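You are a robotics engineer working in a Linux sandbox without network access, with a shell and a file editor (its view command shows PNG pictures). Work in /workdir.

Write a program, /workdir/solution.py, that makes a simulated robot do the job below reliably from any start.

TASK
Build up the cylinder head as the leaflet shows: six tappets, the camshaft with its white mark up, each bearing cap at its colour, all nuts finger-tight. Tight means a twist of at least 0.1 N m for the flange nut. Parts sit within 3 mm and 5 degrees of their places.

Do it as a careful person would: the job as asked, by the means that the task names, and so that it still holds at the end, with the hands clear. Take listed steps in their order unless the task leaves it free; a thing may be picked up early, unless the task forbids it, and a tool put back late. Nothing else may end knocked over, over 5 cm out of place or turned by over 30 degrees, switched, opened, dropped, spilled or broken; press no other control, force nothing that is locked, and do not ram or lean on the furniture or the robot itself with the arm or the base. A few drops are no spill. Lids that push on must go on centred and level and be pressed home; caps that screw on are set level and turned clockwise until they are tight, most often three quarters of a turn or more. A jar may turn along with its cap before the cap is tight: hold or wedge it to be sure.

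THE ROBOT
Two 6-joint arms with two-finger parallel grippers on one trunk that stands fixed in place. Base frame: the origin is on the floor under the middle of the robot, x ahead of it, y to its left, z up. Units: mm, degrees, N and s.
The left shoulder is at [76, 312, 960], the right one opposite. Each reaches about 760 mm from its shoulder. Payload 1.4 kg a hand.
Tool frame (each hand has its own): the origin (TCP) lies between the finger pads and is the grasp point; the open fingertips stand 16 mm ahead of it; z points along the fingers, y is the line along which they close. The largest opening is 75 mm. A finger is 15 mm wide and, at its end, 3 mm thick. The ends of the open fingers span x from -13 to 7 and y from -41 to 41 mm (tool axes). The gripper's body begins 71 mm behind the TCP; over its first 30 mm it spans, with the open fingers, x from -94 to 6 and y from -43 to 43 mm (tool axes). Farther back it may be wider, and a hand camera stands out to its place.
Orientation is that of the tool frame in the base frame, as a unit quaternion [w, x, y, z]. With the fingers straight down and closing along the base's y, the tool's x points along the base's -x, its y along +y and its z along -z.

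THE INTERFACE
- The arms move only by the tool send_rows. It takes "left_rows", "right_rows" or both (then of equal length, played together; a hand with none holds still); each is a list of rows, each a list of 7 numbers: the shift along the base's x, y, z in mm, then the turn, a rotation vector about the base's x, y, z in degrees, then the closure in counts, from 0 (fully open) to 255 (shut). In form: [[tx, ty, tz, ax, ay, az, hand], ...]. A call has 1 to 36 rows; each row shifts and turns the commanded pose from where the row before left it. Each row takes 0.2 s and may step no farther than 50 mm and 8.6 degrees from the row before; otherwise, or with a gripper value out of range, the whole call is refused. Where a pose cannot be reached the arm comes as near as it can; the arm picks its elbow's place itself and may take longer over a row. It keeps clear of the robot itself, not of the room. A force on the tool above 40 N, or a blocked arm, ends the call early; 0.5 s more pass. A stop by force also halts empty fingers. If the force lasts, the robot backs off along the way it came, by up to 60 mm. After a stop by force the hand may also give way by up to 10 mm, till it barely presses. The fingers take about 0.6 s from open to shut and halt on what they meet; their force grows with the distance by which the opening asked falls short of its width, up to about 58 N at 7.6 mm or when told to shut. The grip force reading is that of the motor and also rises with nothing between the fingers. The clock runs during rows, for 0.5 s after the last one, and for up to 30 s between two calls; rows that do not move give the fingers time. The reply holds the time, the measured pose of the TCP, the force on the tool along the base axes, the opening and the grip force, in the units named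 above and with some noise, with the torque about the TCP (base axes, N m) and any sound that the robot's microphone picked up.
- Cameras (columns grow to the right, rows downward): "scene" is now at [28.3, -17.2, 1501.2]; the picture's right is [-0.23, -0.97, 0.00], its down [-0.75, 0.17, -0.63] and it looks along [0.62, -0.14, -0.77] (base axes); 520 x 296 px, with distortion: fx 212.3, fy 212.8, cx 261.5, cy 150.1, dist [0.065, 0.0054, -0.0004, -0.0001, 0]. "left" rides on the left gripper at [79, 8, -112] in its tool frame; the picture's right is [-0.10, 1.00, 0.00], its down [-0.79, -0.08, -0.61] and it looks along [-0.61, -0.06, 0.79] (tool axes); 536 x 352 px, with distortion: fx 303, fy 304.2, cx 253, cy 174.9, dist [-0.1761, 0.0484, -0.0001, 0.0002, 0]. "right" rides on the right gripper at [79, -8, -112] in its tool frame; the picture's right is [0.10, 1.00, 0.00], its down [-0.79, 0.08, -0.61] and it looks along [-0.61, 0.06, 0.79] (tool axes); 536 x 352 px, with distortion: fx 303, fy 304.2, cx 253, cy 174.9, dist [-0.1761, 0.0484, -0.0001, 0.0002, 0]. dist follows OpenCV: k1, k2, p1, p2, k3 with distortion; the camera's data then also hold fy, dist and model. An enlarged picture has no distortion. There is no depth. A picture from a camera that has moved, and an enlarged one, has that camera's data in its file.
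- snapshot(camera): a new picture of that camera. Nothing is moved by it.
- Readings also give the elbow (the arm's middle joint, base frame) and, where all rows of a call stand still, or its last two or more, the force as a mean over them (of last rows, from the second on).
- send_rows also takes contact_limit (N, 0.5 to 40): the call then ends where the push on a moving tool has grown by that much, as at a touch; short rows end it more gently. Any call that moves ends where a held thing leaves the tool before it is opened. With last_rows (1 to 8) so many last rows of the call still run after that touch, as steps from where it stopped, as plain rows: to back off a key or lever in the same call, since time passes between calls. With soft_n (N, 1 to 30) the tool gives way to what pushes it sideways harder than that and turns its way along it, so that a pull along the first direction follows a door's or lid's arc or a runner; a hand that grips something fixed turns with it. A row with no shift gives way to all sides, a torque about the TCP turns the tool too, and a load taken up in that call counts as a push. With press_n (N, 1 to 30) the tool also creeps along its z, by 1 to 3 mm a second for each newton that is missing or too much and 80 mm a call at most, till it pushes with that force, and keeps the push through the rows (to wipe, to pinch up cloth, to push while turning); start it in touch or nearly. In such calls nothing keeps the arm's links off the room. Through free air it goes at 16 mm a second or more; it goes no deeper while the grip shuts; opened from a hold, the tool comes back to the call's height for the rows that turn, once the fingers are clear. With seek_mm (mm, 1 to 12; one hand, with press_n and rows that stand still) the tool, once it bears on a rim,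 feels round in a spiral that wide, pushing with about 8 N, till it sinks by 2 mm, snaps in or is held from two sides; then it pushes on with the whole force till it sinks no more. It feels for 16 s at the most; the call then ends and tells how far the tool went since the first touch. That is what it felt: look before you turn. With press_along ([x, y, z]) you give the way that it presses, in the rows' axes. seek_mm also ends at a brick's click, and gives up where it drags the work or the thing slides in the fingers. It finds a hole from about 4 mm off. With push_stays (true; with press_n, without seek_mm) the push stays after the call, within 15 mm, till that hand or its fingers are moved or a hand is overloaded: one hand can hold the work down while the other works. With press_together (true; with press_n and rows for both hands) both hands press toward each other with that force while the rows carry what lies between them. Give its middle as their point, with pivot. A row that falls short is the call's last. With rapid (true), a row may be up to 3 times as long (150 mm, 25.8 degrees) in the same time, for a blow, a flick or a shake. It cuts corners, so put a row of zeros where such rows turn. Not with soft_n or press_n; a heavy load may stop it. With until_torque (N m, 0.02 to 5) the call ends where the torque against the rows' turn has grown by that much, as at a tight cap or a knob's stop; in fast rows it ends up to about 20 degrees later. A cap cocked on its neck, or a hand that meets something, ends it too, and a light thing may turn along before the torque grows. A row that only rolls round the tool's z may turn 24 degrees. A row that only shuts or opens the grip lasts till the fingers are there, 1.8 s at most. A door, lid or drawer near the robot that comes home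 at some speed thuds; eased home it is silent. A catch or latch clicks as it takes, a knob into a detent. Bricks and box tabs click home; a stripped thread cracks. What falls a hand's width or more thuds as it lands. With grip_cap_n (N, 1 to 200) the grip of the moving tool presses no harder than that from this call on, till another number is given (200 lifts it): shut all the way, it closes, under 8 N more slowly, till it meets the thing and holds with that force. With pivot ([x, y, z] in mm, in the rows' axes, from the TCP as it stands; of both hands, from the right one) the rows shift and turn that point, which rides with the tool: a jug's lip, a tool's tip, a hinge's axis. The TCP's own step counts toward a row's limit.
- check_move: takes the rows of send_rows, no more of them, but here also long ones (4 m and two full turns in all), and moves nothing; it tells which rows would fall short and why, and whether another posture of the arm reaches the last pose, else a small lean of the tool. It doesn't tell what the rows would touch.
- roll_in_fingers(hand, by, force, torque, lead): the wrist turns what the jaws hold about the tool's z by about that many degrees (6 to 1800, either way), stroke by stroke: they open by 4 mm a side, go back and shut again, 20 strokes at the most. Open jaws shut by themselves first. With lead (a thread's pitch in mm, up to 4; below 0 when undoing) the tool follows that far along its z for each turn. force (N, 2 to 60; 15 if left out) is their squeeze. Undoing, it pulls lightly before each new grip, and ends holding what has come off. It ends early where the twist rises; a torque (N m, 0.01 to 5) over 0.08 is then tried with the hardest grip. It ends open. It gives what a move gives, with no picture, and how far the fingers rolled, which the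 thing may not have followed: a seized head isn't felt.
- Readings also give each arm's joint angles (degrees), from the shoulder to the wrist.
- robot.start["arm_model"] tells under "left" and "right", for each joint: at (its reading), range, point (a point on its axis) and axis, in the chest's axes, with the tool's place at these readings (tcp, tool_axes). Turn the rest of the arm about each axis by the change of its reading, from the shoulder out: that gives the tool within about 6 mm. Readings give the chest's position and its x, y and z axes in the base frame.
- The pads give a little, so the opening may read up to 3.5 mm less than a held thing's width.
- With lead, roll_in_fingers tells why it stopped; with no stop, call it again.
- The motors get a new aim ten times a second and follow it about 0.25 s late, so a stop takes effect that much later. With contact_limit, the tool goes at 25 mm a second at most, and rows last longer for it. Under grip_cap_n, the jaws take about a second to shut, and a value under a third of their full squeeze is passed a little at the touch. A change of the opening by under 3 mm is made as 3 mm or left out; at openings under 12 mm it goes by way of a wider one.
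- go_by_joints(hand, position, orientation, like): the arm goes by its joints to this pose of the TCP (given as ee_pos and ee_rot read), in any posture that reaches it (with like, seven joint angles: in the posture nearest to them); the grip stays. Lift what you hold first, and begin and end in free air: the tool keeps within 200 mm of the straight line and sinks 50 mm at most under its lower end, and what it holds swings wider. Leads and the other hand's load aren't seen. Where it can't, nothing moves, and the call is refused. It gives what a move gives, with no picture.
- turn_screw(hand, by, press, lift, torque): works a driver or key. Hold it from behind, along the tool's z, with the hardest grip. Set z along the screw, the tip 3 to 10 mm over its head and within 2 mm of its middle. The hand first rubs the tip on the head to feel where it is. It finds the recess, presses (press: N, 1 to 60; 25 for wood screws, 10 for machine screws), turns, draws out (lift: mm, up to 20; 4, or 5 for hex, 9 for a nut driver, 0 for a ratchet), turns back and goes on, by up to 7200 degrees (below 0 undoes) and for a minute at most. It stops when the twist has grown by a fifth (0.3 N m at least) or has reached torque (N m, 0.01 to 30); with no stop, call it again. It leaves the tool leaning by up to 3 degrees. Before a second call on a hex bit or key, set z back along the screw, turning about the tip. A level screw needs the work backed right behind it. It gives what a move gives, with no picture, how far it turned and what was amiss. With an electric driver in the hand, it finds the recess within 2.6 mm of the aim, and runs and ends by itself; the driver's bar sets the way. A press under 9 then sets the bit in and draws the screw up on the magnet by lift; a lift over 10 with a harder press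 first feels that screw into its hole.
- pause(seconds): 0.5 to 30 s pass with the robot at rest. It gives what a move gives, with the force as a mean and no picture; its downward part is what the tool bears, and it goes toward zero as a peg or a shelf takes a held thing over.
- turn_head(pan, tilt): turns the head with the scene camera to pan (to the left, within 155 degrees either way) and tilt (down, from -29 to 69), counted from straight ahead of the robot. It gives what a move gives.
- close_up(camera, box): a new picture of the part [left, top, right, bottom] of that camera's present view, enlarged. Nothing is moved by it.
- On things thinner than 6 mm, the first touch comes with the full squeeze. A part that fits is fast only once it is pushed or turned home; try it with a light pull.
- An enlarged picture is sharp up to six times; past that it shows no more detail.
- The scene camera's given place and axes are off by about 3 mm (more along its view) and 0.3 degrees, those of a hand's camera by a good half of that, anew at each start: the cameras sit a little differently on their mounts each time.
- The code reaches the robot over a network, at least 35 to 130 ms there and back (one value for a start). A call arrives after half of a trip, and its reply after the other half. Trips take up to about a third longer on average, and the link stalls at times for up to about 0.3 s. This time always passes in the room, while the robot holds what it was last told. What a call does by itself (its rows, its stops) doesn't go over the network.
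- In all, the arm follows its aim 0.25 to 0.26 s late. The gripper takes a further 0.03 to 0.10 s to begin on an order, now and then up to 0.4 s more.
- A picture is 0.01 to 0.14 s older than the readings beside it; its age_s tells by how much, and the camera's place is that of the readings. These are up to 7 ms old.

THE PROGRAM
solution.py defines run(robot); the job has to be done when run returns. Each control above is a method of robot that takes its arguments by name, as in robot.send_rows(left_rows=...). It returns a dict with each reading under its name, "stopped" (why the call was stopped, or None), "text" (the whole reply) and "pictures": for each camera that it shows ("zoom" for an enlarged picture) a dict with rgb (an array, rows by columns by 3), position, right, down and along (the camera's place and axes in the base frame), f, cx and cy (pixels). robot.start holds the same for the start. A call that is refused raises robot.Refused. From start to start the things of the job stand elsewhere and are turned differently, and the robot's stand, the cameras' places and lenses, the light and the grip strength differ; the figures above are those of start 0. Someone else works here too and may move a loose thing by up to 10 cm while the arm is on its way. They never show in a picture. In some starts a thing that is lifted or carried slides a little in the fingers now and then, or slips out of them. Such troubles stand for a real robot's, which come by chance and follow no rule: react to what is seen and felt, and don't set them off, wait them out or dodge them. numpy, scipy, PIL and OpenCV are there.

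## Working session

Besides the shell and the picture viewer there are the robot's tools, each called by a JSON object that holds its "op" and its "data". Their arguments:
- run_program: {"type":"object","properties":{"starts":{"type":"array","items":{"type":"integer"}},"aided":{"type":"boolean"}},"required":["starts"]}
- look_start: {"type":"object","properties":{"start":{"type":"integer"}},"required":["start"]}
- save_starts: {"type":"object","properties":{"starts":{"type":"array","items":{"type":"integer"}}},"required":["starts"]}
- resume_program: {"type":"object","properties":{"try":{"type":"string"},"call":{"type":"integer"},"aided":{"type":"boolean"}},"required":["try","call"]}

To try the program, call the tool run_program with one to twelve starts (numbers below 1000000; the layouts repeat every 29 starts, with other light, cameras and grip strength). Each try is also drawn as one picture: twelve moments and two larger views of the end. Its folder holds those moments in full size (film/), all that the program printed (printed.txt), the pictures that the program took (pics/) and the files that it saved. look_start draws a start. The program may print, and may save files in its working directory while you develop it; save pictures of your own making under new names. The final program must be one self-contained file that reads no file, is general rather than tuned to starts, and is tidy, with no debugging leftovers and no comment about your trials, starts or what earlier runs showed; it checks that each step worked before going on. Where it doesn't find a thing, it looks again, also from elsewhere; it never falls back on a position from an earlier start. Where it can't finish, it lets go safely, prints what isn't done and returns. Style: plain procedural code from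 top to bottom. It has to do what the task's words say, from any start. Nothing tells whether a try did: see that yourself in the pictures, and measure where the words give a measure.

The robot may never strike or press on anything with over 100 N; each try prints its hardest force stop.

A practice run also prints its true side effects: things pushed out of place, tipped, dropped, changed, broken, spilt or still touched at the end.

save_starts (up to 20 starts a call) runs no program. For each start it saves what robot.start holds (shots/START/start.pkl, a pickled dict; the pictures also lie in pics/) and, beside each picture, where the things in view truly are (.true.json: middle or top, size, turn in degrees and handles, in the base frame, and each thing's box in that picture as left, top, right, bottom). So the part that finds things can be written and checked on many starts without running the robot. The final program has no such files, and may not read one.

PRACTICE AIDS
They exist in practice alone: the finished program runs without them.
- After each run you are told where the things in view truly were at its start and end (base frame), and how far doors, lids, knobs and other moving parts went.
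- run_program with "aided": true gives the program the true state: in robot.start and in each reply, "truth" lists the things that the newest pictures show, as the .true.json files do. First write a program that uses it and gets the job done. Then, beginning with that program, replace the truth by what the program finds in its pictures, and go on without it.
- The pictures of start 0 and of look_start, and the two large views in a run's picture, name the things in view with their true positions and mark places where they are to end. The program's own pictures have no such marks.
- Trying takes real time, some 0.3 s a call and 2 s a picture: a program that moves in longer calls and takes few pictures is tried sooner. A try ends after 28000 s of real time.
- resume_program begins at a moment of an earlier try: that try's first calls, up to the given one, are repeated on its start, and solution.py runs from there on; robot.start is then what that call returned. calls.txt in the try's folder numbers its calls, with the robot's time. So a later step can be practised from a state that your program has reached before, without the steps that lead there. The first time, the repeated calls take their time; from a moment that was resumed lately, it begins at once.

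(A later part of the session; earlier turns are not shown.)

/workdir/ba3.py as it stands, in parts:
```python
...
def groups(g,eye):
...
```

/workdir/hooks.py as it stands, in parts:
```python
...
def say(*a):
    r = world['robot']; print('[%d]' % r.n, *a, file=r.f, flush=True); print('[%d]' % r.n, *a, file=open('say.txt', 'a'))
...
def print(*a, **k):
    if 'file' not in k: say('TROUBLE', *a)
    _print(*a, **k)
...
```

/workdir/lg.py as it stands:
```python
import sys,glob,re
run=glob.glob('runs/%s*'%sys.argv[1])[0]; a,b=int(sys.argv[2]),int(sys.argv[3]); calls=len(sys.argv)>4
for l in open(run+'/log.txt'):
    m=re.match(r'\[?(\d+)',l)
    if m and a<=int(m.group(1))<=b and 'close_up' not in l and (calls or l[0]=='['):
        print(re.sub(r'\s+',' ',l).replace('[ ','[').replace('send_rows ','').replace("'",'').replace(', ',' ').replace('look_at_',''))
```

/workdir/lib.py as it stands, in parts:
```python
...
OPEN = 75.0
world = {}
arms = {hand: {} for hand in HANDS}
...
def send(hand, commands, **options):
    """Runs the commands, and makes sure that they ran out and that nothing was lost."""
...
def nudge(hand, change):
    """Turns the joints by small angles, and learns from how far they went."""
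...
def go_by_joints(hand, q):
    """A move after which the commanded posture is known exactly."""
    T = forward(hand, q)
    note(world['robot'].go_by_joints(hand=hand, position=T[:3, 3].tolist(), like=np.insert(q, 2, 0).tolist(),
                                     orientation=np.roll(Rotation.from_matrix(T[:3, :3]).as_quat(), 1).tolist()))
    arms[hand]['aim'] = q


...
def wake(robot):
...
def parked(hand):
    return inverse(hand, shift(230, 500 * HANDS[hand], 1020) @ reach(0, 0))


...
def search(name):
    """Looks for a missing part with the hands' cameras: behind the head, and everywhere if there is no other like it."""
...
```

```bash
cd /workdir && N=30 C=260 ./py lg.py 035_start131 1243 1257 c | grep -v '^\['
```

```text
1243 go_by_joints {hand: left position: [230.0 500.0 1020.0] like: [-43.063199613778956 5.095881924320244 0.0 90.15111536111877 84.75300271456098 90.0 -43.063199613778956] orientation: [3.964989296528032e-17 0.0 1.0 3.584193712702023e-17]} t 2656.3 ([228.2 500
1246 {right_rows: 32} t 2664.1 ([377.9 254.3 789.3] [-2.8 -4.2 1.1] [-0.07 0.05 0.04] 34.2 0.0 [60 76 0 32 35 91 6]) [] 
1247 {right_rows: 1} t 2664.9 ([377.4 253.5 785.9] [-3.0 -4.7 1.3] [-0.02 -0.01 0.08] 34.2 0.1 [60 76 0 32 35 91 6]) [] 
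1248 {right_rows: 1} t 2665.6 ([377.4 253.5 785.8] [-3.0 -4.5 1.7] [-0.01 -0.01 0.02] 34.2 0.0 [60 76 0 32 35 91 6]) [] 
1250 {right_rows: 5} t 2668.2 ([378.4 251.6 763.5] [0.7 3.2 6.6] [-0.15 0.04 0.01] 34.2 0.1 [60 78 0 33 33 90 6]) [] 
1252 {right_rows: 17} t 2672.5 ([383.1 257.4 768.8] [-2.4 -2.6 1.3] [0.03 0.0 0.01] 34.2 0.0 [60 79 0 31 32 91 6]) [] 
1253 {right_rows: 17} t 2676.4 ([383.3 258.8 774.5] [-3.5 -7.2 0.7] [0.06 -0.02 -0.03] 34.2 0.2 [60 80 0 28 34 91 7]) [] 
1254 {right_rows: 17} t 2680.5 ([386.0 263.8 778.6] [1.5 1.4 1.2] [0.04 -0.01 0.0] 34.2 0.0 [60 81 0 25 35 91 7]) [] 
1255 {right_rows: 17} t 2684.5 ([383.0 257.9 768.2] [-0.7 -1.6 -0.3] [0.03 -0.06 0.01] 34.2 0.0 [60 82 0 24 37 92 6]) [] 
1256 {right_rows: 1 grip_cap_n: 40} t 2685.8 ([385.7 263.1 780.4] [-2.6 -3.2 0.9] [0.03 -0.01 -0.02] 12.2 36.6 [60 82 0 21 38 92 6]) [] 
1257 {right_rows: 5} t 2687.5 ([392.2 271.9 822.3] [-0.4 0.3 -1.5] [0.04 -0.01 0.02] 12.2 36.6 [60 78 0 23 36 92 6]) [] 
```

```bash
cd /workdir && sed -n 80,140p hooks.py; cat mk.sh; cat exp_p.py; sed -n 1,86p src/5_survey.py
```

```text
        if heavy: say('lead', round(np.linalg.norm((forward(h, commands[-1][0]) - forward(h, arms[h]['read']))[:3, 3])), commands[-1][0] - arms[h]['read'])
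_print = print
def print(*a, **k):
    if 'file' not in k: say('TROUBLE', *a)
    _print(*a, **k)
_wake = wake
def wake(robot): _wake(Logged(robot))
_install = install
def install(name, place):
    os.makedirs('states', exist_ok=True); n = world['robot'].n
    pickle.dump(({k: v for k, v in world.items() if k not in ('robot', 'first views')}, arms), open('states/%04d.pkl' % n, 'wb')); say('STEP', name, place, world['robot'].last.get('time'))
    _install(name, place)
def load(robot, path):
    w, a = pickle.load(open(path, 'rb')); world.update(w, robot=Logged(robot))
    for h in HANDS: arms[h].update(a[h])
_sight = sight_head
def sight_head(h, views, within=0):
    e0, d0, t0 = arms[h]['errors'].copy(), arms[h]['doubt'].copy(), tool_pose(h)
    r = _sight(h, views, within); de = arms[h]['errors'] - e0
    say('sight', h, within, round(r, 2), step_between(t0, tool_pose(h)).round(1), 'chi', round(de @ inv(d0) @ de, 1), 'q', arms[h]['q'].round())
    return r
#!/bin/bash
# mk.sh [experiment.py]: builds lib.py (dev import) and solution.py
cd /workdir; cat src/[0-9]*.py > lib.py
if [ -n "$1" ]; then cat lib.py hooks.py $1 > solution.py; else cp lib.py solution.py; fi
python3 -c "import solution"
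STEPS[:] = [('camshaft', (0, 0)), ('red cap', (0, 80))]


# ---------------------------------------------------------------- finding the things

def paint(rgb, colour):
    """How plainly pixels show a mark's colour, from 0 to 1."""
    r, g, b = np.moveaxis(np.log(rgb + 0.03), -1, 0)
    lead = {'red': r - g - 0.35, 'yellow': np.minimum(g - b - 0.5, 0.8 - r + g), 'blue': b - r - 0.15}[colour]
    return np.clip(lead / 0.4, 0, 1)


def head_guesses(view):
    """Poses at which the head's six colour marks would match the view."""
    grid = np.stack(np.meshgrid(np.arange(330, 800, 2.5), np.arange(-330, 330, 2.5), [826.0], indexing='ij'), -1)[:, :, 0]
    guesses = []
    for yaw in (0, -5, 5, -10, 10):
        score = np.mean([np.sqrt(paint(sample(view['rgb'], project(view, grid + apply(spin(2, yaw), (x, y, z)))), colour))
                         for colour, y in BEARINGS.items() for x, z in ((-33.3, 16.2), (-49.2, 4.7))], 0)
        score = cv2.GaussianBlur(score, (0, 0), 1.5)
        guesses.append((score.max(), shift(grid.reshape(-1, 3)[score.argmax()]) @ spin(2, yaw)))
    return [T for score, T in sorted(guesses, key=lambda guess: -guess[0])[:2]]


def wake(robot):
    world.update(robot=robot, base=np.eye(4), lenses=dict(robot.start['pictures']), parts=[], fixtures={}, failures=[])
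    for hand, arm in arms.items():
        arm.update(errors=ERROR_MEAN.copy(), doubt=np.diag(ERROR_SPREAD ** 2), part=None, load=0.0, load_at=np.zeros(3), asked=OPEN,
                   lead=np.array([-LEAD, LEAD]), kick=np.array([KICK, KICK]),
                   mount=inv(read_pose(robot.start, hand)) @ camera_in_base(robot.start['pictures'][hand]))
    note(robot.start)
    for arm in arms.values():
        arm['aim'] = arm['q']


def parked(hand):
    return inverse(hand, shift(230, 500 * HANDS[hand], 1020) @ reach(0, 0))


def find_head():
    """Finds the head with the scene camera and makes its frame the world's."""
    for pan, tilt in ((0, 57), (10, 52), (-10, 52), (0, 62)):
        note(world['robot'].turn_head(pan=pan, tilt=tilt))
        take('scene')
        for guess in head_guesses(take('scene', (540, 0, 830), 900)):
            T, _, support = find([take('scene', guess[:3, 3] - (0, 0, 20), 400)], head_model, guess, spread(10, 10, 6, 0.3, 0.3, 4), 12)
            if support > 0.45:
                world.update(base=inv(T), scene=inv(T) @ world['scene'], fixtures={'robot': (inv(T), ROBOT_SOLIDS)})
                return
    raise Trouble('the cylinder head is not in sight')


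def find_fingers(hand):
    """Sets the hand camera's mount by where the open fingers show in its picture."""
    view = take(hand, apply(tool_pose(hand), (5, 0, 5)), 130)
    view['barred'][:] = 0
    T, _, support = find([view], fingers_model, view['tool'], spread(2.5, 2.5, 2.5, 0.1, 0.1, 0.1), 6)
    if support > 0.5:
        arms[hand]['mount'] = inv(T) @ view['tool'] @ arms[hand]['mount']
    return support > 0.5


def sight_head(hand, views, within=0):
    """Refines an arm's errors from views of the head, all taken where the arm now stands."""
    arm = arms[hand]
    camera = camera_pose(hand)
    J = np.array([six(camera @ inv(camera_pose(hand, arm['errors'] + d))) for d in 0.01 * np.eye(30)]).T / 0.01
    doubt = J @ arm['doubt'] @ J.T
    if within:
        rolls = [camera @ spin(2, a) @ inv(camera) for a in ((0, -3, 3, -6, 6) if within > 20 else (0,))]
        T, left, support = find(views, head_model, np.eye(4), doubt, within, rolls)
    else:
        T, left, support = fit(views, head_model, np.eye(4), doubt, blurs=(5, 3, 1.7, 1), edge_error=0.6)
    if support < 0.4:
        return support
    gain, truly = arm['doubt'] @ J.T @ inv(doubt), inv(T) @ camera
    for _ in range(3):
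        arm['errors'] = arm['errors'] + gain @ six(camera_pose(hand) @ inv(truly))
    arm['doubt'] = arm['doubt'] - gain @ (doubt - left) @ gain.T
    for view in views:
        view.update(pose=camera_pose(hand), tool=tool_pose(hand))
    return support


def find_head_again(hand):
    if sight_head(hand, [take(hand)], 18) < 0.4:
        raise Trouble('the %s hand does not see the head' % hand)
```

```bash
cd /workdir && cat > exp_i.py <<'EOF'
def run(robot):
    wake(robot)
    h = 'right'; arm = arms[h]
    go_by_joints(h, parked(h))
    def hold_at(q, n=8):
        send(h, [(q, OPEN)] * n); return arm['read'] - q
    def probe(q, tag):
        out = []
        for s in (1, -1):
            d = s * np.array([3, 5, 4, 4, 3, 3.])
            send(h, [(q + d, OPEN)] * 3 + [(q + d * k, OPEN) for k in (.75, .5, .25, 0)])
            out.append(hold_at(q))
        a = hold_at(q, 20)
        say(tag, q, 'mean', np.mean(out, 0), 'half', (out[0] - out[1]) / 2, 'later', a - out[1])
    for q3 in (90, 60, 45, 35, 28):
        q = np.array([-20, 55 - (q3 - 28) * 0.62, q3, 40, 90, 0.])
        send(h, [(q, OPEN)])
        probe(q, 'rows')
    r = world['robot'].check_move(right_rows=[[0, 0, 0, 0, 0, 0, 0]]); say(r['text'][:600])
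    for q3 in (28, 35):
        q = np.array([-20, 55 - (q3 - 28) * 0.62, q3, 40, 90, 0.])
        go_by_joints(h, q); say('after go', arm['read'] - q)
        probe(q, 'go')
    for k in range(4):
        a = arm['q']; nudge(h, np.array([0, 0, 0, 0, 0.5 * (-1) ** k, 0]))
    q = np.array([-20, 55 - (35 - 28) * 0.62, 35, 40, 90, 0.])
    probe(q, 'after nudges')
    q = np.array([-20, 55 - (35 - 28) * 0.62, 35, 40, 35, 0.])
    send(h, [(q, OPEN)])
    probe(q, 'q5 35')
    for k in range(4):
        a = arm['q']; nudge(h, np.array([0, 0, 0, 0, 0.5 * (-1) ** k, 0]))
EOF
./mk.sh exp_i.py
```

```text
(no output)
```

{"op": "run_program", "data": {"starts": [131]}}

```text
start 131: the program ran to its end; ended at 165 s after 63 calls; force stops 0; side effects: none; picture: runs/036_start131/film.png
truly, at the start (base frame, mm): bucket tappet middle [391.0, 153.0, 752.0], turned 29.0 degrees; bucket tappet middle [540.0, 218.0, 752.0], turned 93.0 degrees; bucket tappet middle [358.0, 374.0, 752.0], turned -136.0 degrees; bucket tappet middle [594.0, 204.0, 752.0], turned 43.0 degrees; bucket tappet middle [688.0, 273.0, 752.0], turned -14.0 degrees; bucket tappet middle [506.0, 296.0, 752.0], turned 178.0 degrees; camshaft middle [393.0, -293.0, 775.0], turned -99.0 degrees; red-marked bearing cap middle [758.0, -303.0, 749.0], turned -131.0 degrees; yellow-marked bearing cap middle [608.0, -359.0, 749.0], turned -103.0 degrees; blue-marked bearing cap middle [505.0, -302.0, 749.0], turned -128.0 degrees; flange nut middle [386.0, 257.0, 745.0], turned -154.0 degrees; flange nut middle [359.0, 316.0, 745.0], turned 91.0 degrees; flange nut middle [457.0, 385.0, 745.0], turned -73.0 degrees; flange nut middle [393.0, 66.0, 745.0], turned 143.0 degrees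; flange nut middle [452.0, 184.0, 745.0], turned -173.0 degrees; flange nut middle [546.0, 337.0, 745.0], turned 92.0 degrees
truly, at the end (base frame, mm): bucket tappet middle [391.0, 153.0, 752.0], turned 29.0 degrees; bucket tappet middle [540.0, 218.0, 752.0], turned 93.0 degrees; bucket tappet middle [358.0, 374.0, 752.0], turned -136.0 degrees; bucket tappet middle [594.0, 204.0, 752.0], turned 43.0 degrees; bucket tappet middle [688.0, 273.0, 752.0], turned -14.0 degrees; bucket tappet middle [506.0, 296.0, 752.0], turned 178.0 degrees; camshaft middle [393.0, -293.0, 775.0], turned -99.0 degrees; red-marked bearing cap middle [758.0, -303.0, 749.0], turned -131.0 degrees; yellow-marked bearing cap middle [608.0, -359.0, 749.0], turned -103.0 degrees; blue-marked bearing cap middle [505.0, -302.0, 749.0], turned -128.0 degrees; flange nut middle [386.0, 257.0, 745.0], turned -154.0 degrees; flange nut middle [359.0, 316.0, 745.0], turned 91.0 degrees; flange nut middle [457.0, 385.0, 745.0], turned -73.0 degrees; flange nut middle [393.0, 66.0, 745.0], turned 143.0 degrees; flange nut middle [452.0, 184.0, 745.0], turned -173.0 degrees; flange nut middle [546.0, 337.0, 745.0], turned 92.0 degrees
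```

```bash
cd /workdir && cut -c1-250 runs/036_start131/say.txt | sed 's/  */ /g' | head -60
```

```text
[7] rows [-20. 16.56 90. 40. 90. 0. ] mean [-0.16 -0.17 0.57 -0.03 -0.21 -0.15] half [0.49 1.42 0.36 0.75 0.61 0.55] later [ 0.03 0.07 -0. -0.04 0.02 -0.03]
[13] rows [-20. 35.16 60. 40. 90. 0. ] mean [-0.05 0.39 -0.54 0.41 -0. -0.1 ] half [0.27 1.07 0.74 0.77 0.4 0.4 ] later [ 0.02 0.02 0.06 0.03 -0. 0.01]
[19] rows [-20. 44.46 45. 40. 90. 0. ] mean [ 0.03 -0.48 0.98 -0.78 -0.06 -0.04] half [0.2 1.24 0.35 0.9 0.46 0.54] later [ 0.04 0.06 0.07 -0.01 0.02 0.07]
[25] rows [-20. 50.66 35. 40. 90. 0. ] mean [0.14 0.11 0.31 0.14 0.01 0.02] half [ 0.25 -0.04 2.1 -0.26 0.31 0.39] later [ 0.02 0.06 -0.12 -0.01 0.01 -0.02]
[31] rows [-20. 55. 28. 40. 90. 0.] mean [ 0.05 1.93 -2.95 1.67 0.1 0.09] half [0.23 0.75 0.54 0.13 0.4 0.31] later [ 0.03 0.03 -0.08 0. -0. 0.01]
[32] every row is in reach
[33] after go [-0.13 0.84 -0.89 0.98 -0.29 -0.22]
[38] go [-20. 55. 28. 40. 90. 0.] mean [-0.04 -1.08 2.98 -0.86 -0.09 0.1 ] half [0.19 0.81 0.95 0.4 0.39 0.31] later [ 0.03 0.07 -0.14 0.06 0.08 0.01]
[39] after go [-0.2 2.1 -1.29 -0.45 -0.3 -0.19]
[44] go [-20. 50.66 35. 40. 90. 0. ] mean [-0.07 -0.3 1.62 -0.68 -0.1 -0.11] half [ 0.36 1.75 -0.32 1.38 0.6 0.49] later [ 0.07 0.02 0.06 -0. 0.08 0.01]
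[45] nudge [0. 0. 0. 0. 0.5 0. ] [ 0. -0.13 0.91 -0.23 0.33 0. ]
[46] nudge [ 0. 0. 0. 0. -0.5 0. ] [-0.06 0.12 0.21 0.39 -0.49 0. ]
[47] nudge [0. 0. 0. 0. 0.5 0. ] [-0. -0.07 -0.12 -0.09 0.39 0. ]
[48] nudge [ 0. 0. 0. 0. -0.5 0. ] [ 0. 0.03 -0.7 0.08 -0.39 0. ]
[53] after nudges [-20. 50.66 35. 40. 90. 0. ] mean [0.03 0.1 0.35 0.09 0.02 0.15] half [ 0.12 2.02 -0.77 1.2 0.51 0.34] later [ 0.01 0.05 -0.02 0.01 -0.02 0.01]
[59] q5 35 [-20. 50.66 35. 40. 35. 0. ] mean [ 0.1 1.48 -2.07 0.88 0.15 0. ] half [ 0.37 1.86 -0.73 1.22 0.65 0.4 ] later [0.04 0.03 0.02 0.01 0. 0.01]
[60] nudge [0. 0. 0. 0. 0.5 0. ] [ 0. 0.01 -0.28 0.11 0.48 0. ]
[61] nudge [ 0. 0. 0. 0. -0.5 0. ] [ 0. -0.09 0.5 -0.2 -0.4 0. ]
[62] nudge [0. 0. 0. 0. 0.5 0. ] [ 0. 0.07 -1.03 0.19 0.7 0. ]
[63] nudge [ 0. 0. 0. 0. -0.5 0. ] [ 0. 0.27 -0.41 0.3 -0.79 -0. ]
```

```bash
cd /workdir && cat > exp_i.py <<'EOF'
def run(robot):
    wake(robot)
    h = 'right'; arm = arms[h]
    q = np.array([-20, 50, 36, 40, 90, 0.])
    go_by_joints(h, q)
    def gauge():
        send(h, [(q + np.array([.75, 0, 1.4, 0, 1.2, 0]) * s * np.cos(np.radians(90 * k)), OPEN) for k, s in enumerate(np.linspace(1.6, 0.4, 16))] + [(q, OPEN)] * 2)
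        d = arm['read'] - q
        return '%.1f/%.1f' % (-d[2] * 0.86, d[0] * 11)
    def trip(d, n):
        send(h, [(q + np.array(d, float) * k, OPEN) for k in np.r_[np.linspace(0, 1, n + 1)[1:], np.linspace(1, 0, n + 1)[1:]]])
    def series(tag, n, f):
        out = []
        for _ in range(n):
            f(); out.append(gauge())
        say(tag, *out)
    series('none', 8, lambda: 0)
    series('pause', 5, lambda: world['robot'].pause(seconds=20))
    series('J1 long rows', 16, lambda: trip((20, 0, 0, 0, 0, 0), 1))
    series('go', 6, lambda: go_by_joints(h, q))
    series('J1 short rows', 8, lambda: trip((20, 0, 0, 0, 0, 0), 18))
    series('J6', 8, lambda: trip((0, 0, 0, 0, 0, 40), 1))
    series('tiny', 8, lambda: trip((0.5, 0, 0, 0, 0, 0), 1))
EOF
./mk.sh exp_i.py
```

```text
(no output)
```

{"op": "run_program", "data": {"starts": [131]}}

```text
start 131: the program ran to its end; ended at 491 s after 111 calls; force stops 0; side effects: none; picture: runs/037_start131/film.png
truly, at the start (base frame, mm): bucket tappet middle [391.0, 153.0, 752.0], turned 29.0 degrees; bucket tappet middle [540.0, 218.0, 752.0], turned 93.0 degrees; bucket tappet middle [358.0, 374.0, 752.0], turned -136.0 degrees; bucket tappet middle [594.0, 204.0, 752.0], turned 43.0 degrees; bucket tappet middle [688.0, 273.0, 752.0], turned -14.0 degrees; bucket tappet middle [506.0, 296.0, 752.0], turned 178.0 degrees; camshaft middle [393.0, -293.0, 775.0], turned -99.0 degrees; red-marked bearing cap middle [758.0, -303.0, 749.0], turned -131.0 degrees; yellow-marked bearing cap middle [608.0, -359.0, 749.0], turned -103.0 degrees; blue-marked bearing cap middle [505.0, -302.0, 749.0], turned -128.0 degrees; flange nut middle [386.0, 257.0, 745.0], turned -154.0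 degrees; flange nut middle [359.0, 316.0, 745.0], turned 91.0 degrees; flange nut middle [457.0, 385.0, 745.0], turned -73.0 degrees; flange nut middle [393.0, 66.0, 745.0], turned 143.0 degrees; flange nut middle [452.0, 184.0, 745.0], turned -173.0 degrees; flange nut middle [546.0, 337.0, 745.0], turned 92.0 degrees
truly, at the end (base frame, mm): bucket tappet middle [391.0, 153.0, 752.0], turned 29.0 degrees; bucket tappet middle [540.0, 218.0, 752.0], turned 93.0 degrees; bucket tappet middle [358.0, 374.0, 752.0], turned -136.0 degrees; bucket tappet middle [594.0, 204.0, 752.0], turned 43.0 degrees; bucket tappet middle [688.0, 273.0, 752.0], turned -14.0 degrees; bucket tappet middle [506.0, 296.0, 752.0], turned 178.0 degrees; camshaft middle [393.0, -293.0, 775.0], turned -99.0 degrees; red-marked bearing cap middle [758.0, -303.0, 749.0], turned -131.0 degrees; yellow-marked bearing cap middle [608.0, -359.0, 749.0], turned -103.0 degrees; blue-marked bearing cap middle [505.0, -302.0, 749.0], turned -128.0 degrees; flange nut middle [386.0, 257.0, 745.0], turned -154.0 degrees; flange nut middle [359.0, 316.0, 745.0], turned 91.0 degrees; flange nut middle [457.0, 385.0, 745.0], turned -73.0 degrees; flange nut middle [393.0, 66.0, 745.0], turned 143.0 degrees; flange nut middle [452.0, 184.0, 745.0], turned -173.0 degrees; flange nut middle [546.0, 337.0, 745.0], turned 92.0 degrees
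```

```bash
cd /workdir && cut -c1-250 runs/037_start131/say.txt | sed 's/  */ /g' | head -60
```

```text
[9] none -0.5/1.3 -0.6/0.1 -0.2/0.9 -0.8/-0.7 -0.5/-0.8 -0.8/0.2 -0.5/-0.5 0.4/-0.0
[19] pause -0.2/0.8 0.7/-0.3 -0.7/0.7 -0.8/-0.2 1.7/1.0
[51] J1 long rows -0.0/-0.1 -0.5/0.3 -0.9/0.4 -2.0/0.4 -1.6/-0.6 0.4/1.0 -0.2/-1.2 -0.1/0.4 0.7/0.1 -0.0/0.5 -1.1/-0.1 -0.7/-0.1 -0.6/-0.5 -0.7/-0.7 -0.1/-0.1 -1.2/-0.2
[63] go -0.6/-0.3 -0.1/-0.2 0.5/0.1 0.2/0.1 -0.6/0.5 0.4/0.5
[79] J1 short rows 0.4/0.9 -0.4/1.4 -0.7/-0.1 0.1/-0.1 0.3/0.8 0.6/-0.3 0.6/0.1 -0.9/1.1
[95] J6 -0.3/0.3 -0.4/-0.3 -0.3/0.1 -0.3/-0.4 -1.0/-0.3 -0.1/0.7 -0.3/0.8 -0.9/0.2
[111] tiny -0.1/-0.4 -0.8/0.3 -0.3/-1.1 -0.7/0.6 0.1/0.2 -1.1/0.4 0.7/-0.2 -0.6/0.9
```

```bash
cd /workdir && cat > exp_i.py <<'EOF'
def run(robot):
    wake(robot)
    h = 'right'; arm = arms[h]
    q = np.array([-20, 55, 28, 40, 90, 0.])
    go_by_joints(h, q)
    def series(tag, n, d, ks=(1, 0), rest=4):
        out = []
        for _ in range(n):
            send(h, [(q + np.array(d, float) * k, OPEN) for k in ks] + [(q, OPEN)] * rest)
            out.append('%.1f' % (arm['read'] - q)[2])
        say(tag, *out)
    series('J1 2', 10, (2, 0, 0, 0, 0, 0))
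    series('J1 .3', 10, (.3, 0, 0, 0, 0, 0))
    series('J1 .03', 10, (.03, 0, 0, 0, 0, 0))
    series('zero', 6, (0, 0, 0, 0, 0, 0))
    series('J6 5', 10, (0, 0, 0, 0, 0, 5))
    series('J1 2 norest', 10, (2, 0, 0, 0, 0, 0), rest=0)
    series('J1 2 long rest', 10, (2, 0, 0, 0, 0, 0), rest=12)
    series('J2 5', 10, (0, 5, 0, 0, 0, 0), (1, .75, .5, .25, 0))
    series('J3 5', 10, (0, 0, 5, 0, 0, 0), (1, .75, .5, .25, 0))
    series('J5', 10, (0, 0, 0, 0, 2, 0), (1, 0, -1, 0) * 4)
EOF
./mk.sh exp_i.py
```

```text
(no output)
```

{"op": "run_program", "data": {"starts": [131]}}

```text
start 131: the program ran to its end; ended at 221 s after 97 calls; force stops 0; side effects: none; picture: runs/038_start131/film.png
truly, at the start (base frame, mm): bucket tappet middle [391.0, 153.0, 752.0], turned 29.0 degrees; bucket tappet middle [540.0, 218.0, 752.0], turned 93.0 degrees; bucket tappet middle [358.0, 374.0, 752.0], turned -136.0 degrees; bucket tappet middle [594.0, 204.0, 752.0], turned 43.0 degrees; bucket tappet middle [688.0, 273.0, 752.0], turned -14.0 degrees; bucket tappet middle [506.0, 296.0, 752.0], turned 178.0 degrees; camshaft middle [393.0, -293.0, 775.0], turned -99.0 degrees; red-marked bearing cap middle [758.0, -303.0, 749.0], turned -131.0 degrees; yellow-marked bearing cap middle [608.0, -359.0, 749.0], turned -103.0 degrees; blue-marked bearing cap middle [505.0, -302.0, 749.0], turned -128.0 degrees; flange nut middle [386.0, 257.0, 745.0], turned -154.0 degrees; flange nut middle [359.0, 316.0, 745.0], turned 91.0 degrees; flange nut middle [457.0, 385.0, 745.0], turned -73.0 degrees; flange nut middle [393.0, 66.0, 745.0], turned 143.0 degrees; flange nut middle [452.0, 184.0, 745.0], turned -173.0 degrees; flange nut middle [546.0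, 337.0, 745.0], turned 92.0 degrees
truly, at the end (base frame, mm): bucket tappet middle [391.0, 153.0, 752.0], turned 29.0 degrees; bucket tappet middle [540.0, 218.0, 752.0], turned 93.0 degrees; bucket tappet middle [358.0, 374.0, 752.0], turned -136.0 degrees; bucket tappet middle [594.0, 204.0, 752.0], turned 43.0 degrees; bucket tappet middle [688.0, 273.0, 752.0], turned -14.0 degrees; bucket tappet middle [506.0, 296.0, 752.0], turned 178.0 degrees; camshaft middle [393.0, -293.0, 775.0], turned -99.0 degrees; red-marked bearing cap middle [758.0, -303.0, 749.0], turned -131.0 degrees; yellow-marked bearing cap middle [608.0, -359.0, 749.0], turned -103.0 degrees; blue-marked bearing cap middle [505.0, -302.0, 749.0], turned -128.0 degrees; flange nut middle [386.0, 257.0, 745.0], turned -154.0 degrees; flange nut middle [359.0, 316.0, 745.0], turned 91.0 degrees; flange nut middle [457.0, 385.0, 745.0], turned -73.0 degrees; flange nut middle [393.0, 66.0, 745.0], turned 143.0 degrees; flange nut middle [452.0, 184.0, 745.0], turned -173.0 degrees; flange nut middle [546.0, 337.0, 745.0], turned 92.0 degrees
```

```bash
cd /workdir && cut -c1-250 runs/038_start131/say.txt | sed 's/  */ /g' | head -60
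```

```text
[11] J1 2 1.6 1.8 0.7 -0.1 0.8 0.4 0.2 -1.9 -0.5 -2.3
[21] J1 .3 -1.6 0.1 0.1 0.8 1.1 1.0 1.1 1.1 0.9 1.1
[31] J1 .03 1.1 0.9 1.0 1.0 1.1 1.0 1.1 0.9 0.9 1.0
[37] zero 1.0 1.0 1.0 1.0 1.0 1.0
[47] J6 5 2.3 1.9 -1.0 -0.5 -1.8 -0.5 -0.1 0.3 0.2 -1.1
[57] J1 2 norest 0.5 -0.7 0.6 1.9 2.0 -0.6 -1.9 -1.6 1.7 1.6
[67] J1 2 long rest 1.6 3.8 2.1 1.9 0.1 0.6 -2.5 -2.6 0.3 0.1
[77] J2 5 0.5 -1.8 -0.0 1.5 1.4 1.7 -1.7 -2.3 -2.1 -0.4
[87] J3 5 -2.7 -2.5 -4.4 -1.5 -1.5 -6.3 -0.8 0.1 -3.6 -3.3
[97] J5 -0.9 -1.1 -6.3 -0.3 0.2 -0.7 -0.8 -5.2 -2.4 -2.4
```

```bash
cd /workdir && cat > exp_i.py <<'EOF'
def run(robot):
    wake(robot)
    h = 'right'; arm = arms[h]
    q = np.array([-20, 55, 28, 40, 90, 0.])
    go_by_joints(h, q)
    def series(tag, n, *calls):
        out = []
        for _ in range(n):
            o = []
            for ks in calls:
                send(h, [(q + np.eye(6)[0] * k, OPEN) for k in ks])
                o.append('%.1f' % (arm['read'] - q)[2])
            out.append('>'.join(o))
        say(tag, *out)
    series('tiny in call', 12, (2, 0, .03, 0, .03, 0))
    series('tiny next call', 10, (2, 0, 0, 0), (.03, 0, 0, 0))
    series('0.3 next call', 10, (2, 0, 0, 0), (.3, 0, 0, 0))
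    series('zero next call', 8, (2, 0, 0, 0), (0, 0, 0, 0))
    series('slow', 10, (.3, .6, .9, 1.2, 1.5, 1.8, 2.1, 1.8, 1.5, 1.2, .9, .6, .3, 0, 0, 0))
    series('0.7', 12, (.7, 0, 0, 0))
    series('20', 12, (20, 0, 0, 0, 0, 0))
EOF
./mk.sh exp_i.py
```

```text
(no output)
```

{"op": "run_program", "data": {"starts": [131]}}

```text
start 131: the program ran to its end; ended at 198 s after 103 calls; force stops 0; side effects: none; picture: runs/039_start131/film.png
truly, at the start (base frame, mm): bucket tappet middle [391.0, 153.0, 752.0], turned 29.0 degrees; bucket tappet middle [540.0, 218.0, 752.0], turned 93.0 degrees; bucket tappet middle [358.0, 374.0, 752.0], turned -136.0 degrees; bucket tappet middle [594.0, 204.0, 752.0], turned 43.0 degrees; bucket tappet middle [688.0, 273.0, 752.0], turned -14.0 degrees; bucket tappet middle [506.0, 296.0, 752.0], turned 178.0 degrees; camshaft middle [393.0, -293.0, 775.0], turned -99.0 degrees; red-marked bearing cap middle [758.0, -303.0, 749.0], turned -131.0 degrees; yellow-marked bearing cap middle [608.0, -359.0, 749.0], turned -103.0 degrees; blue-marked bearing cap middle [505.0, -302.0, 749.0], turned -128.0 degrees; flange nut middle [386.0, 257.0, 745.0], turned -154.0 degrees; flange nut middle [359.0, 316.0, 745.0], turned 91.0 degrees; flange nut middle [457.0, 385.0, 745.0], turned -73.0 degrees; flange nut middle [393.0, 66.0, 745.0], turned 143.0 degrees; flange nut middle [452.0, 184.0, 745.0], turned -173.0 degrees; flange nut middle [546.0, 337.0, 745.0], turned 92.0 degrees
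truly, at the end (base frame, mm): bucket tappet middle [391.0, 153.0, 752.0], turned 29.0 degrees; bucket tappet middle [540.0, 218.0, 752.0], turned 93.0 degrees; bucket tappet middle [358.0, 374.0, 752.0], turned -136.0 degrees; bucket tappet middle [594.0, 204.0, 752.0], turned 43.0 degrees; bucket tappet middle [688.0, 273.0, 752.0], turned -14.0 degrees; bucket tappet middle [506.0, 296.0, 752.0], turned 178.0 degrees; camshaft middle [393.0, -293.0, 775.0], turned -99.0 degrees; red-marked bearing cap middle [758.0, -303.0, 749.0], turned -131.0 degrees; yellow-marked bearing cap middle [608.0, -359.0, 749.0], turned -103.0 degrees; blue-marked bearing cap middle [505.0, -302.0, 749.0], turned -128.0 degrees; flange nut middle [386.0, 257.0, 745.0], turned -154.0 degrees; flange nut middle [359.0, 316.0, 745.0], turned 91.0 degrees; flange nut middle [457.0, 385.0, 745.0], turned -73.0 degrees; flange nut middle [393.0, 66.0, 745.0], turned 143.0 degrees; flange nut middle [452.0, 184.0, 745.0], turned -173.0 degrees; flange nut middle [546.0, 337.0, 745.0], turned 92.0 degrees
```

```bash
cd /workdir && cut -c1-250 runs/039_start131/say.txt | sed 's/  */ /g' | head -60
```

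```text
[13] tiny in call 1.6 0.2 -1.0 -3.4 1.0 1.0 0.9 0.7 1.4 -0.7 0.6 0.4
[33] tiny next call -0.8>-0.7 0.8>0.6 2.5>2.5 2.0>1.9 2.1>2.0 4.1>3.4 2.0>1.9 3.4>1.7 1.3>1.2 2.1>2.0
[53] 0.3 next call 2.0>0.9 1.2>1.3 3.2>3.0 -1.8>-1.9 -2.2>-1.9 1.0>0.7 1.2>-1.4 1.1>-0.1 2.1>2.2 -1.1>-2.5
[69] zero next call -1.4>-1.3 1.3>1.3 0.0>-0.0 1.7>1.7 -1.1>-1.1 -3.0>-3.0 -2.8>-2.7 -0.8>-0.8
[79] slow 1.2 -1.2 -0.1 0.8 1.3 -1.0 2.3 2.0 0.4 -0.8
[91] 0.7 -0.6 -0.6 -0.1 0.6 0.6 1.7 2.2 2.6 2.6 1.4 -1.7 0.4
[103] 20 1.1 3.4 1.2 -8.7 -2.1 -1.3 -3.1 0.4 1.1 -1.5 -3.4 -0.7
```

```bash
cd /workdir
cat > tmp/nq.py <<'EOF'
import glob,re,numpy as np
rows=[]
for run in sorted(glob.glob('runs/03[35]_*')):
    q=None
    for l in open(run+'/log.txt'):
        m=re.search(r'\[(-?\d+), (-?\d+), 0, (-?\d+), (-?\d+), (-?\d+), (-?\d+)\]\)',l)
        if m and 'send_rows' in l: q=[int(x) for x in m.groups()]
        if '] nudge' in l:
            a,b=[np.array(x.split(),float) for x in re.findall(r'\[([^\]]*)\]',l)[1:3]]
            rows.append((q[2]-b[2],bool(a[[0,4,5]].any()),*(b-a)))
rows=np.array(rows)
for lo,hi in ((0,30),(30,35),(35,40),(40,45),(45,50),(50,55),(55,60),(60,70),(70,85),(85,180)):
    for sh in (0,1):
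        r=rows[(rows[:,0]>=lo)&(rows[:,0]<hi)&(rows[:,1]==sh)]
        if len(r): print(lo,hi,sh,len(r),'mean3 %.2f'%r[:,4].mean(),'rms',np.sqrt((r[:,2:]**2).mean(0)).round(2))
EOF
./py tmp/nq.py
```

```text
0 30 0 4 mean3 -1.11 rms [0.01 3.42 4.47 3.17 0.   0.  ]
0 30 1 26 mean3 -1.14 rms [0.03 0.96 2.02 1.27 0.11 0.25]
30 35 0 5 mean3 -0.05 rms [0.   0.43 0.58 0.48 0.05 0.18]
30 35 1 18 mean3 -0.61 rms [0.11 0.68 1.76 1.14 0.46 0.39]
35 40 0 15 mean3 0.27 rms [0.   0.4  0.96 0.42 0.02 0.1 ]
35 40 1 101 mean3 -0.23 rms [0.07 0.49 1.33 1.   0.36 0.38]
40 45 0 46 mean3 0.02 rms [0.   0.31 0.42 0.42 0.   0.05]
40 45 1 189 mean3 -0.21 rms [0.08 0.31 0.87 0.88 0.73 0.31]
45 50 0 51 mean3 0.02 rms [0.02 0.37 0.26 0.3  0.02 0.1 ]
45 50 1 211 mean3 -0.09 rms [0.05 0.36 0.65 0.51 0.17 0.27]
50 55 0 43 mean3 0.09 rms [0.02 0.31 0.46 0.45 0.   0.08]
50 55 1 181 mean3 0.06 rms [0.06 0.31 0.44 0.45 0.24 0.28]
55 60 0 48 mean3 -0.05 rms [0.   0.44 0.37 0.37 0.02 0.07]
55 60 1 165 mean3 -0.12 rms [0.06 0.37 0.53 0.44 0.2  0.25]
60 70 0 66 mean3 0.05 rms [0.01 0.25 0.22 0.29 0.03 0.05]
60 70 1 184 mean3 -0.06 rms [0.06 0.3  0.33 0.32 0.09 0.18]
70 85 0 38 mean3 -0.01 rms [0.   0.28 0.09 0.26 0.   0.08]
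70 85 1 180 mean3 -0.00 rms [0.06 0.29 0.12 0.22 0.15 0.19]
85 180 0 47 mean3 -0.02 rms [0.03 0.21 0.07 0.32 0.01 0.06]
85 180 1 311 mean3 -0.01 rms [0.18 0.3  0.09 0.31 0.52 0.11]
```

```bash
cd /workdir && cat tmp/h21.py | head -30; ls runs/035_start138/states runs/035_start122/states; grep -h "route\|TROUBLE\|STEP\|recognise" runs/035_start138/say.txt | tail -22 | cut -c1-220; grep -h "route\|TROUBLE\|STEP\|recognise" runs/035_start122/say.txt | tail -8 | cut -c1-220
```

```text
from dv import *
st=sorted(glob.glob('runs/033_start108/states/*.pkl'))[-1]
w,a=pickle.load(open(st,'rb')); world.update(w); world['parts']=[]
for h in HANDS: arms[h].update(a[h])
world['fixtures']['leaflet']=(world['fixtures']['leaflet'][0],[(100 + 0.29 * z, 0, 100 - 0.29 * z, 213, 0, 0, z + 3) for z in range(0, 263, 3)])
P=dict(name='tappet',kind='tappet',pose=shift(102,76,TABLE),state='loose'); around=obstacles(P)
def signed(points,around):
    room=np.full(len(points),30.)
    for T,(x,y,a,b,r,bo,top) in around:
        l=points-apply(T,(x,y,top)); f=np.abs(l[...,:2]@T[:2,:2])-(a,b)
        d=np.linalg.norm(np.maximum(f,0),axis=-1)+np.minimum(f.max(-1),0)-r
        room=np.minimum(room,np.where((d>0)&(l[...,2]>0),np.hypot(d,l[...,2]),np.maximum(d,l[...,2])).min(1))
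    return np.minimum(room,points[...,2].min(1)-TABLE)
h='left'; M=arms[h]['mount']; print(six(M))
parts=dict(body=block((-94, -43, -101), (6, 43, -71), 6), bracket=apply(spin(2,5.8),block((0, -6, -140), (75, 6, -120), 4)), cam=apply(M, block((-13, -13, -26), (13, 13, 1), 4)),fing=finger_points(36,4))
az=np.arange(-100,40,5.)
for tilt in (22,25,28,32,36,40,45,50,55,60):
    G=pinch(17,tilt); T=P['pose']@spin(2,az)@G; q=joints_for(h,T); ok=np.isfinite(q).all(1)&(joint_room(q)>0)
    if not ok.any(): continue
    R=np.array([signed(apply(T[ok],p),around) for p in parts.values()]); b=np.argsort(-R.min(0))[:4]
    print(tilt,*['az %d %s q%d|'%(az[ok][k],R[:,k].round().astype(int),q[ok][k,2]) for k in b])
runs/035_start122/states:
0036.pkl
0068.pkl
0124.pkl
0177.pkl
0211.pkl
0248.pkl
0312.pkl
0367.pkl
0427.pkl

runs/035_start138/states:
0036.pkl
0087.pkl
0121.pkl
0154.pkl
0242.pkl
0283.pkl
0358.pkl
0410.pkl
0466.pkl
0534.pkl
[631] route none RESCUE
[631] TROUBLE At the blue cap: no hand can bring the blue cap to its place
[639] recognise {'camshaft': [], 'cap': [[201, -231]], 'tappet': [], 'nut': [[-29, 243], [-186, 327], [-205, 254], [-187, 215], [-201, 144], [-227, 37]]} [207.  73.   4.]
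[639] route none
[639] route none RESCUE
[639] TROUBLE At the blue cap: no hand can bring the blue cap to its place
[647] recognise {'camshaft': [], 'cap': [[201, -231]], 'tappet': [], 'nut': [[-29, 243], [-186, 327], [-205, 254], [-187, 215], [-201, 144], [-227, 37]]} [207.  73.   4.]
[647] route none
[647] route none RESCUE
[647] TROUBLE At the blue cap: no hand can bring the blue cap to its place
[655] recognise {'camshaft': [], 'cap': [[201, -231]], 'tappet': [], 'nut': [[-29, 243], [-186, 327], [-205, 254], [-187, 215], [-201, 144], [-227, 37]]} [207.  73.   4.]
[655] route none
[655] route none RESCUE
[655] TROUBLE At the blue cap: no hand can bring the blue cap to its place
[655] TROUBLE Giving up: the blue cap could not be fitted
[655] TROUBLE Not done: the blue cap at (0, -80) on the head
[655] TROUBLE Not done: the nut at (24, 0) on the head
[655] TROUBLE Not done: the nut at (-24, 0) on the head
[655] TROUBLE Not done: the nut at (24, 80) on the head
[655] TROUBLE Not done: the nut at (-24, 80) on the head
[655] TROUBLE Not done: the nut at (24, -80) on the head
[655] TROUBLE Not done: the nut at (-24, -80) on the head
[548] TROUBLE Not done: the yellow cap at (0, 0) on the head
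[548] TROUBLE Not done: the blue cap at (0, -80) on the head
[548] TROUBLE Not done: the nut at (24, 0) on the head
[548] TROUBLE Not done: the nut at (-24, 0) on the head
[548] TROUBLE Not done: the nut at (24, 80) on the head
[548] TROUBLE Not done: the nut at (-24, 80) on the head
[548] TROUBLE Not done: the nut at (24, -80) on the head
[548] TROUBLE Not done: the nut at (-24, -80) on the head
```

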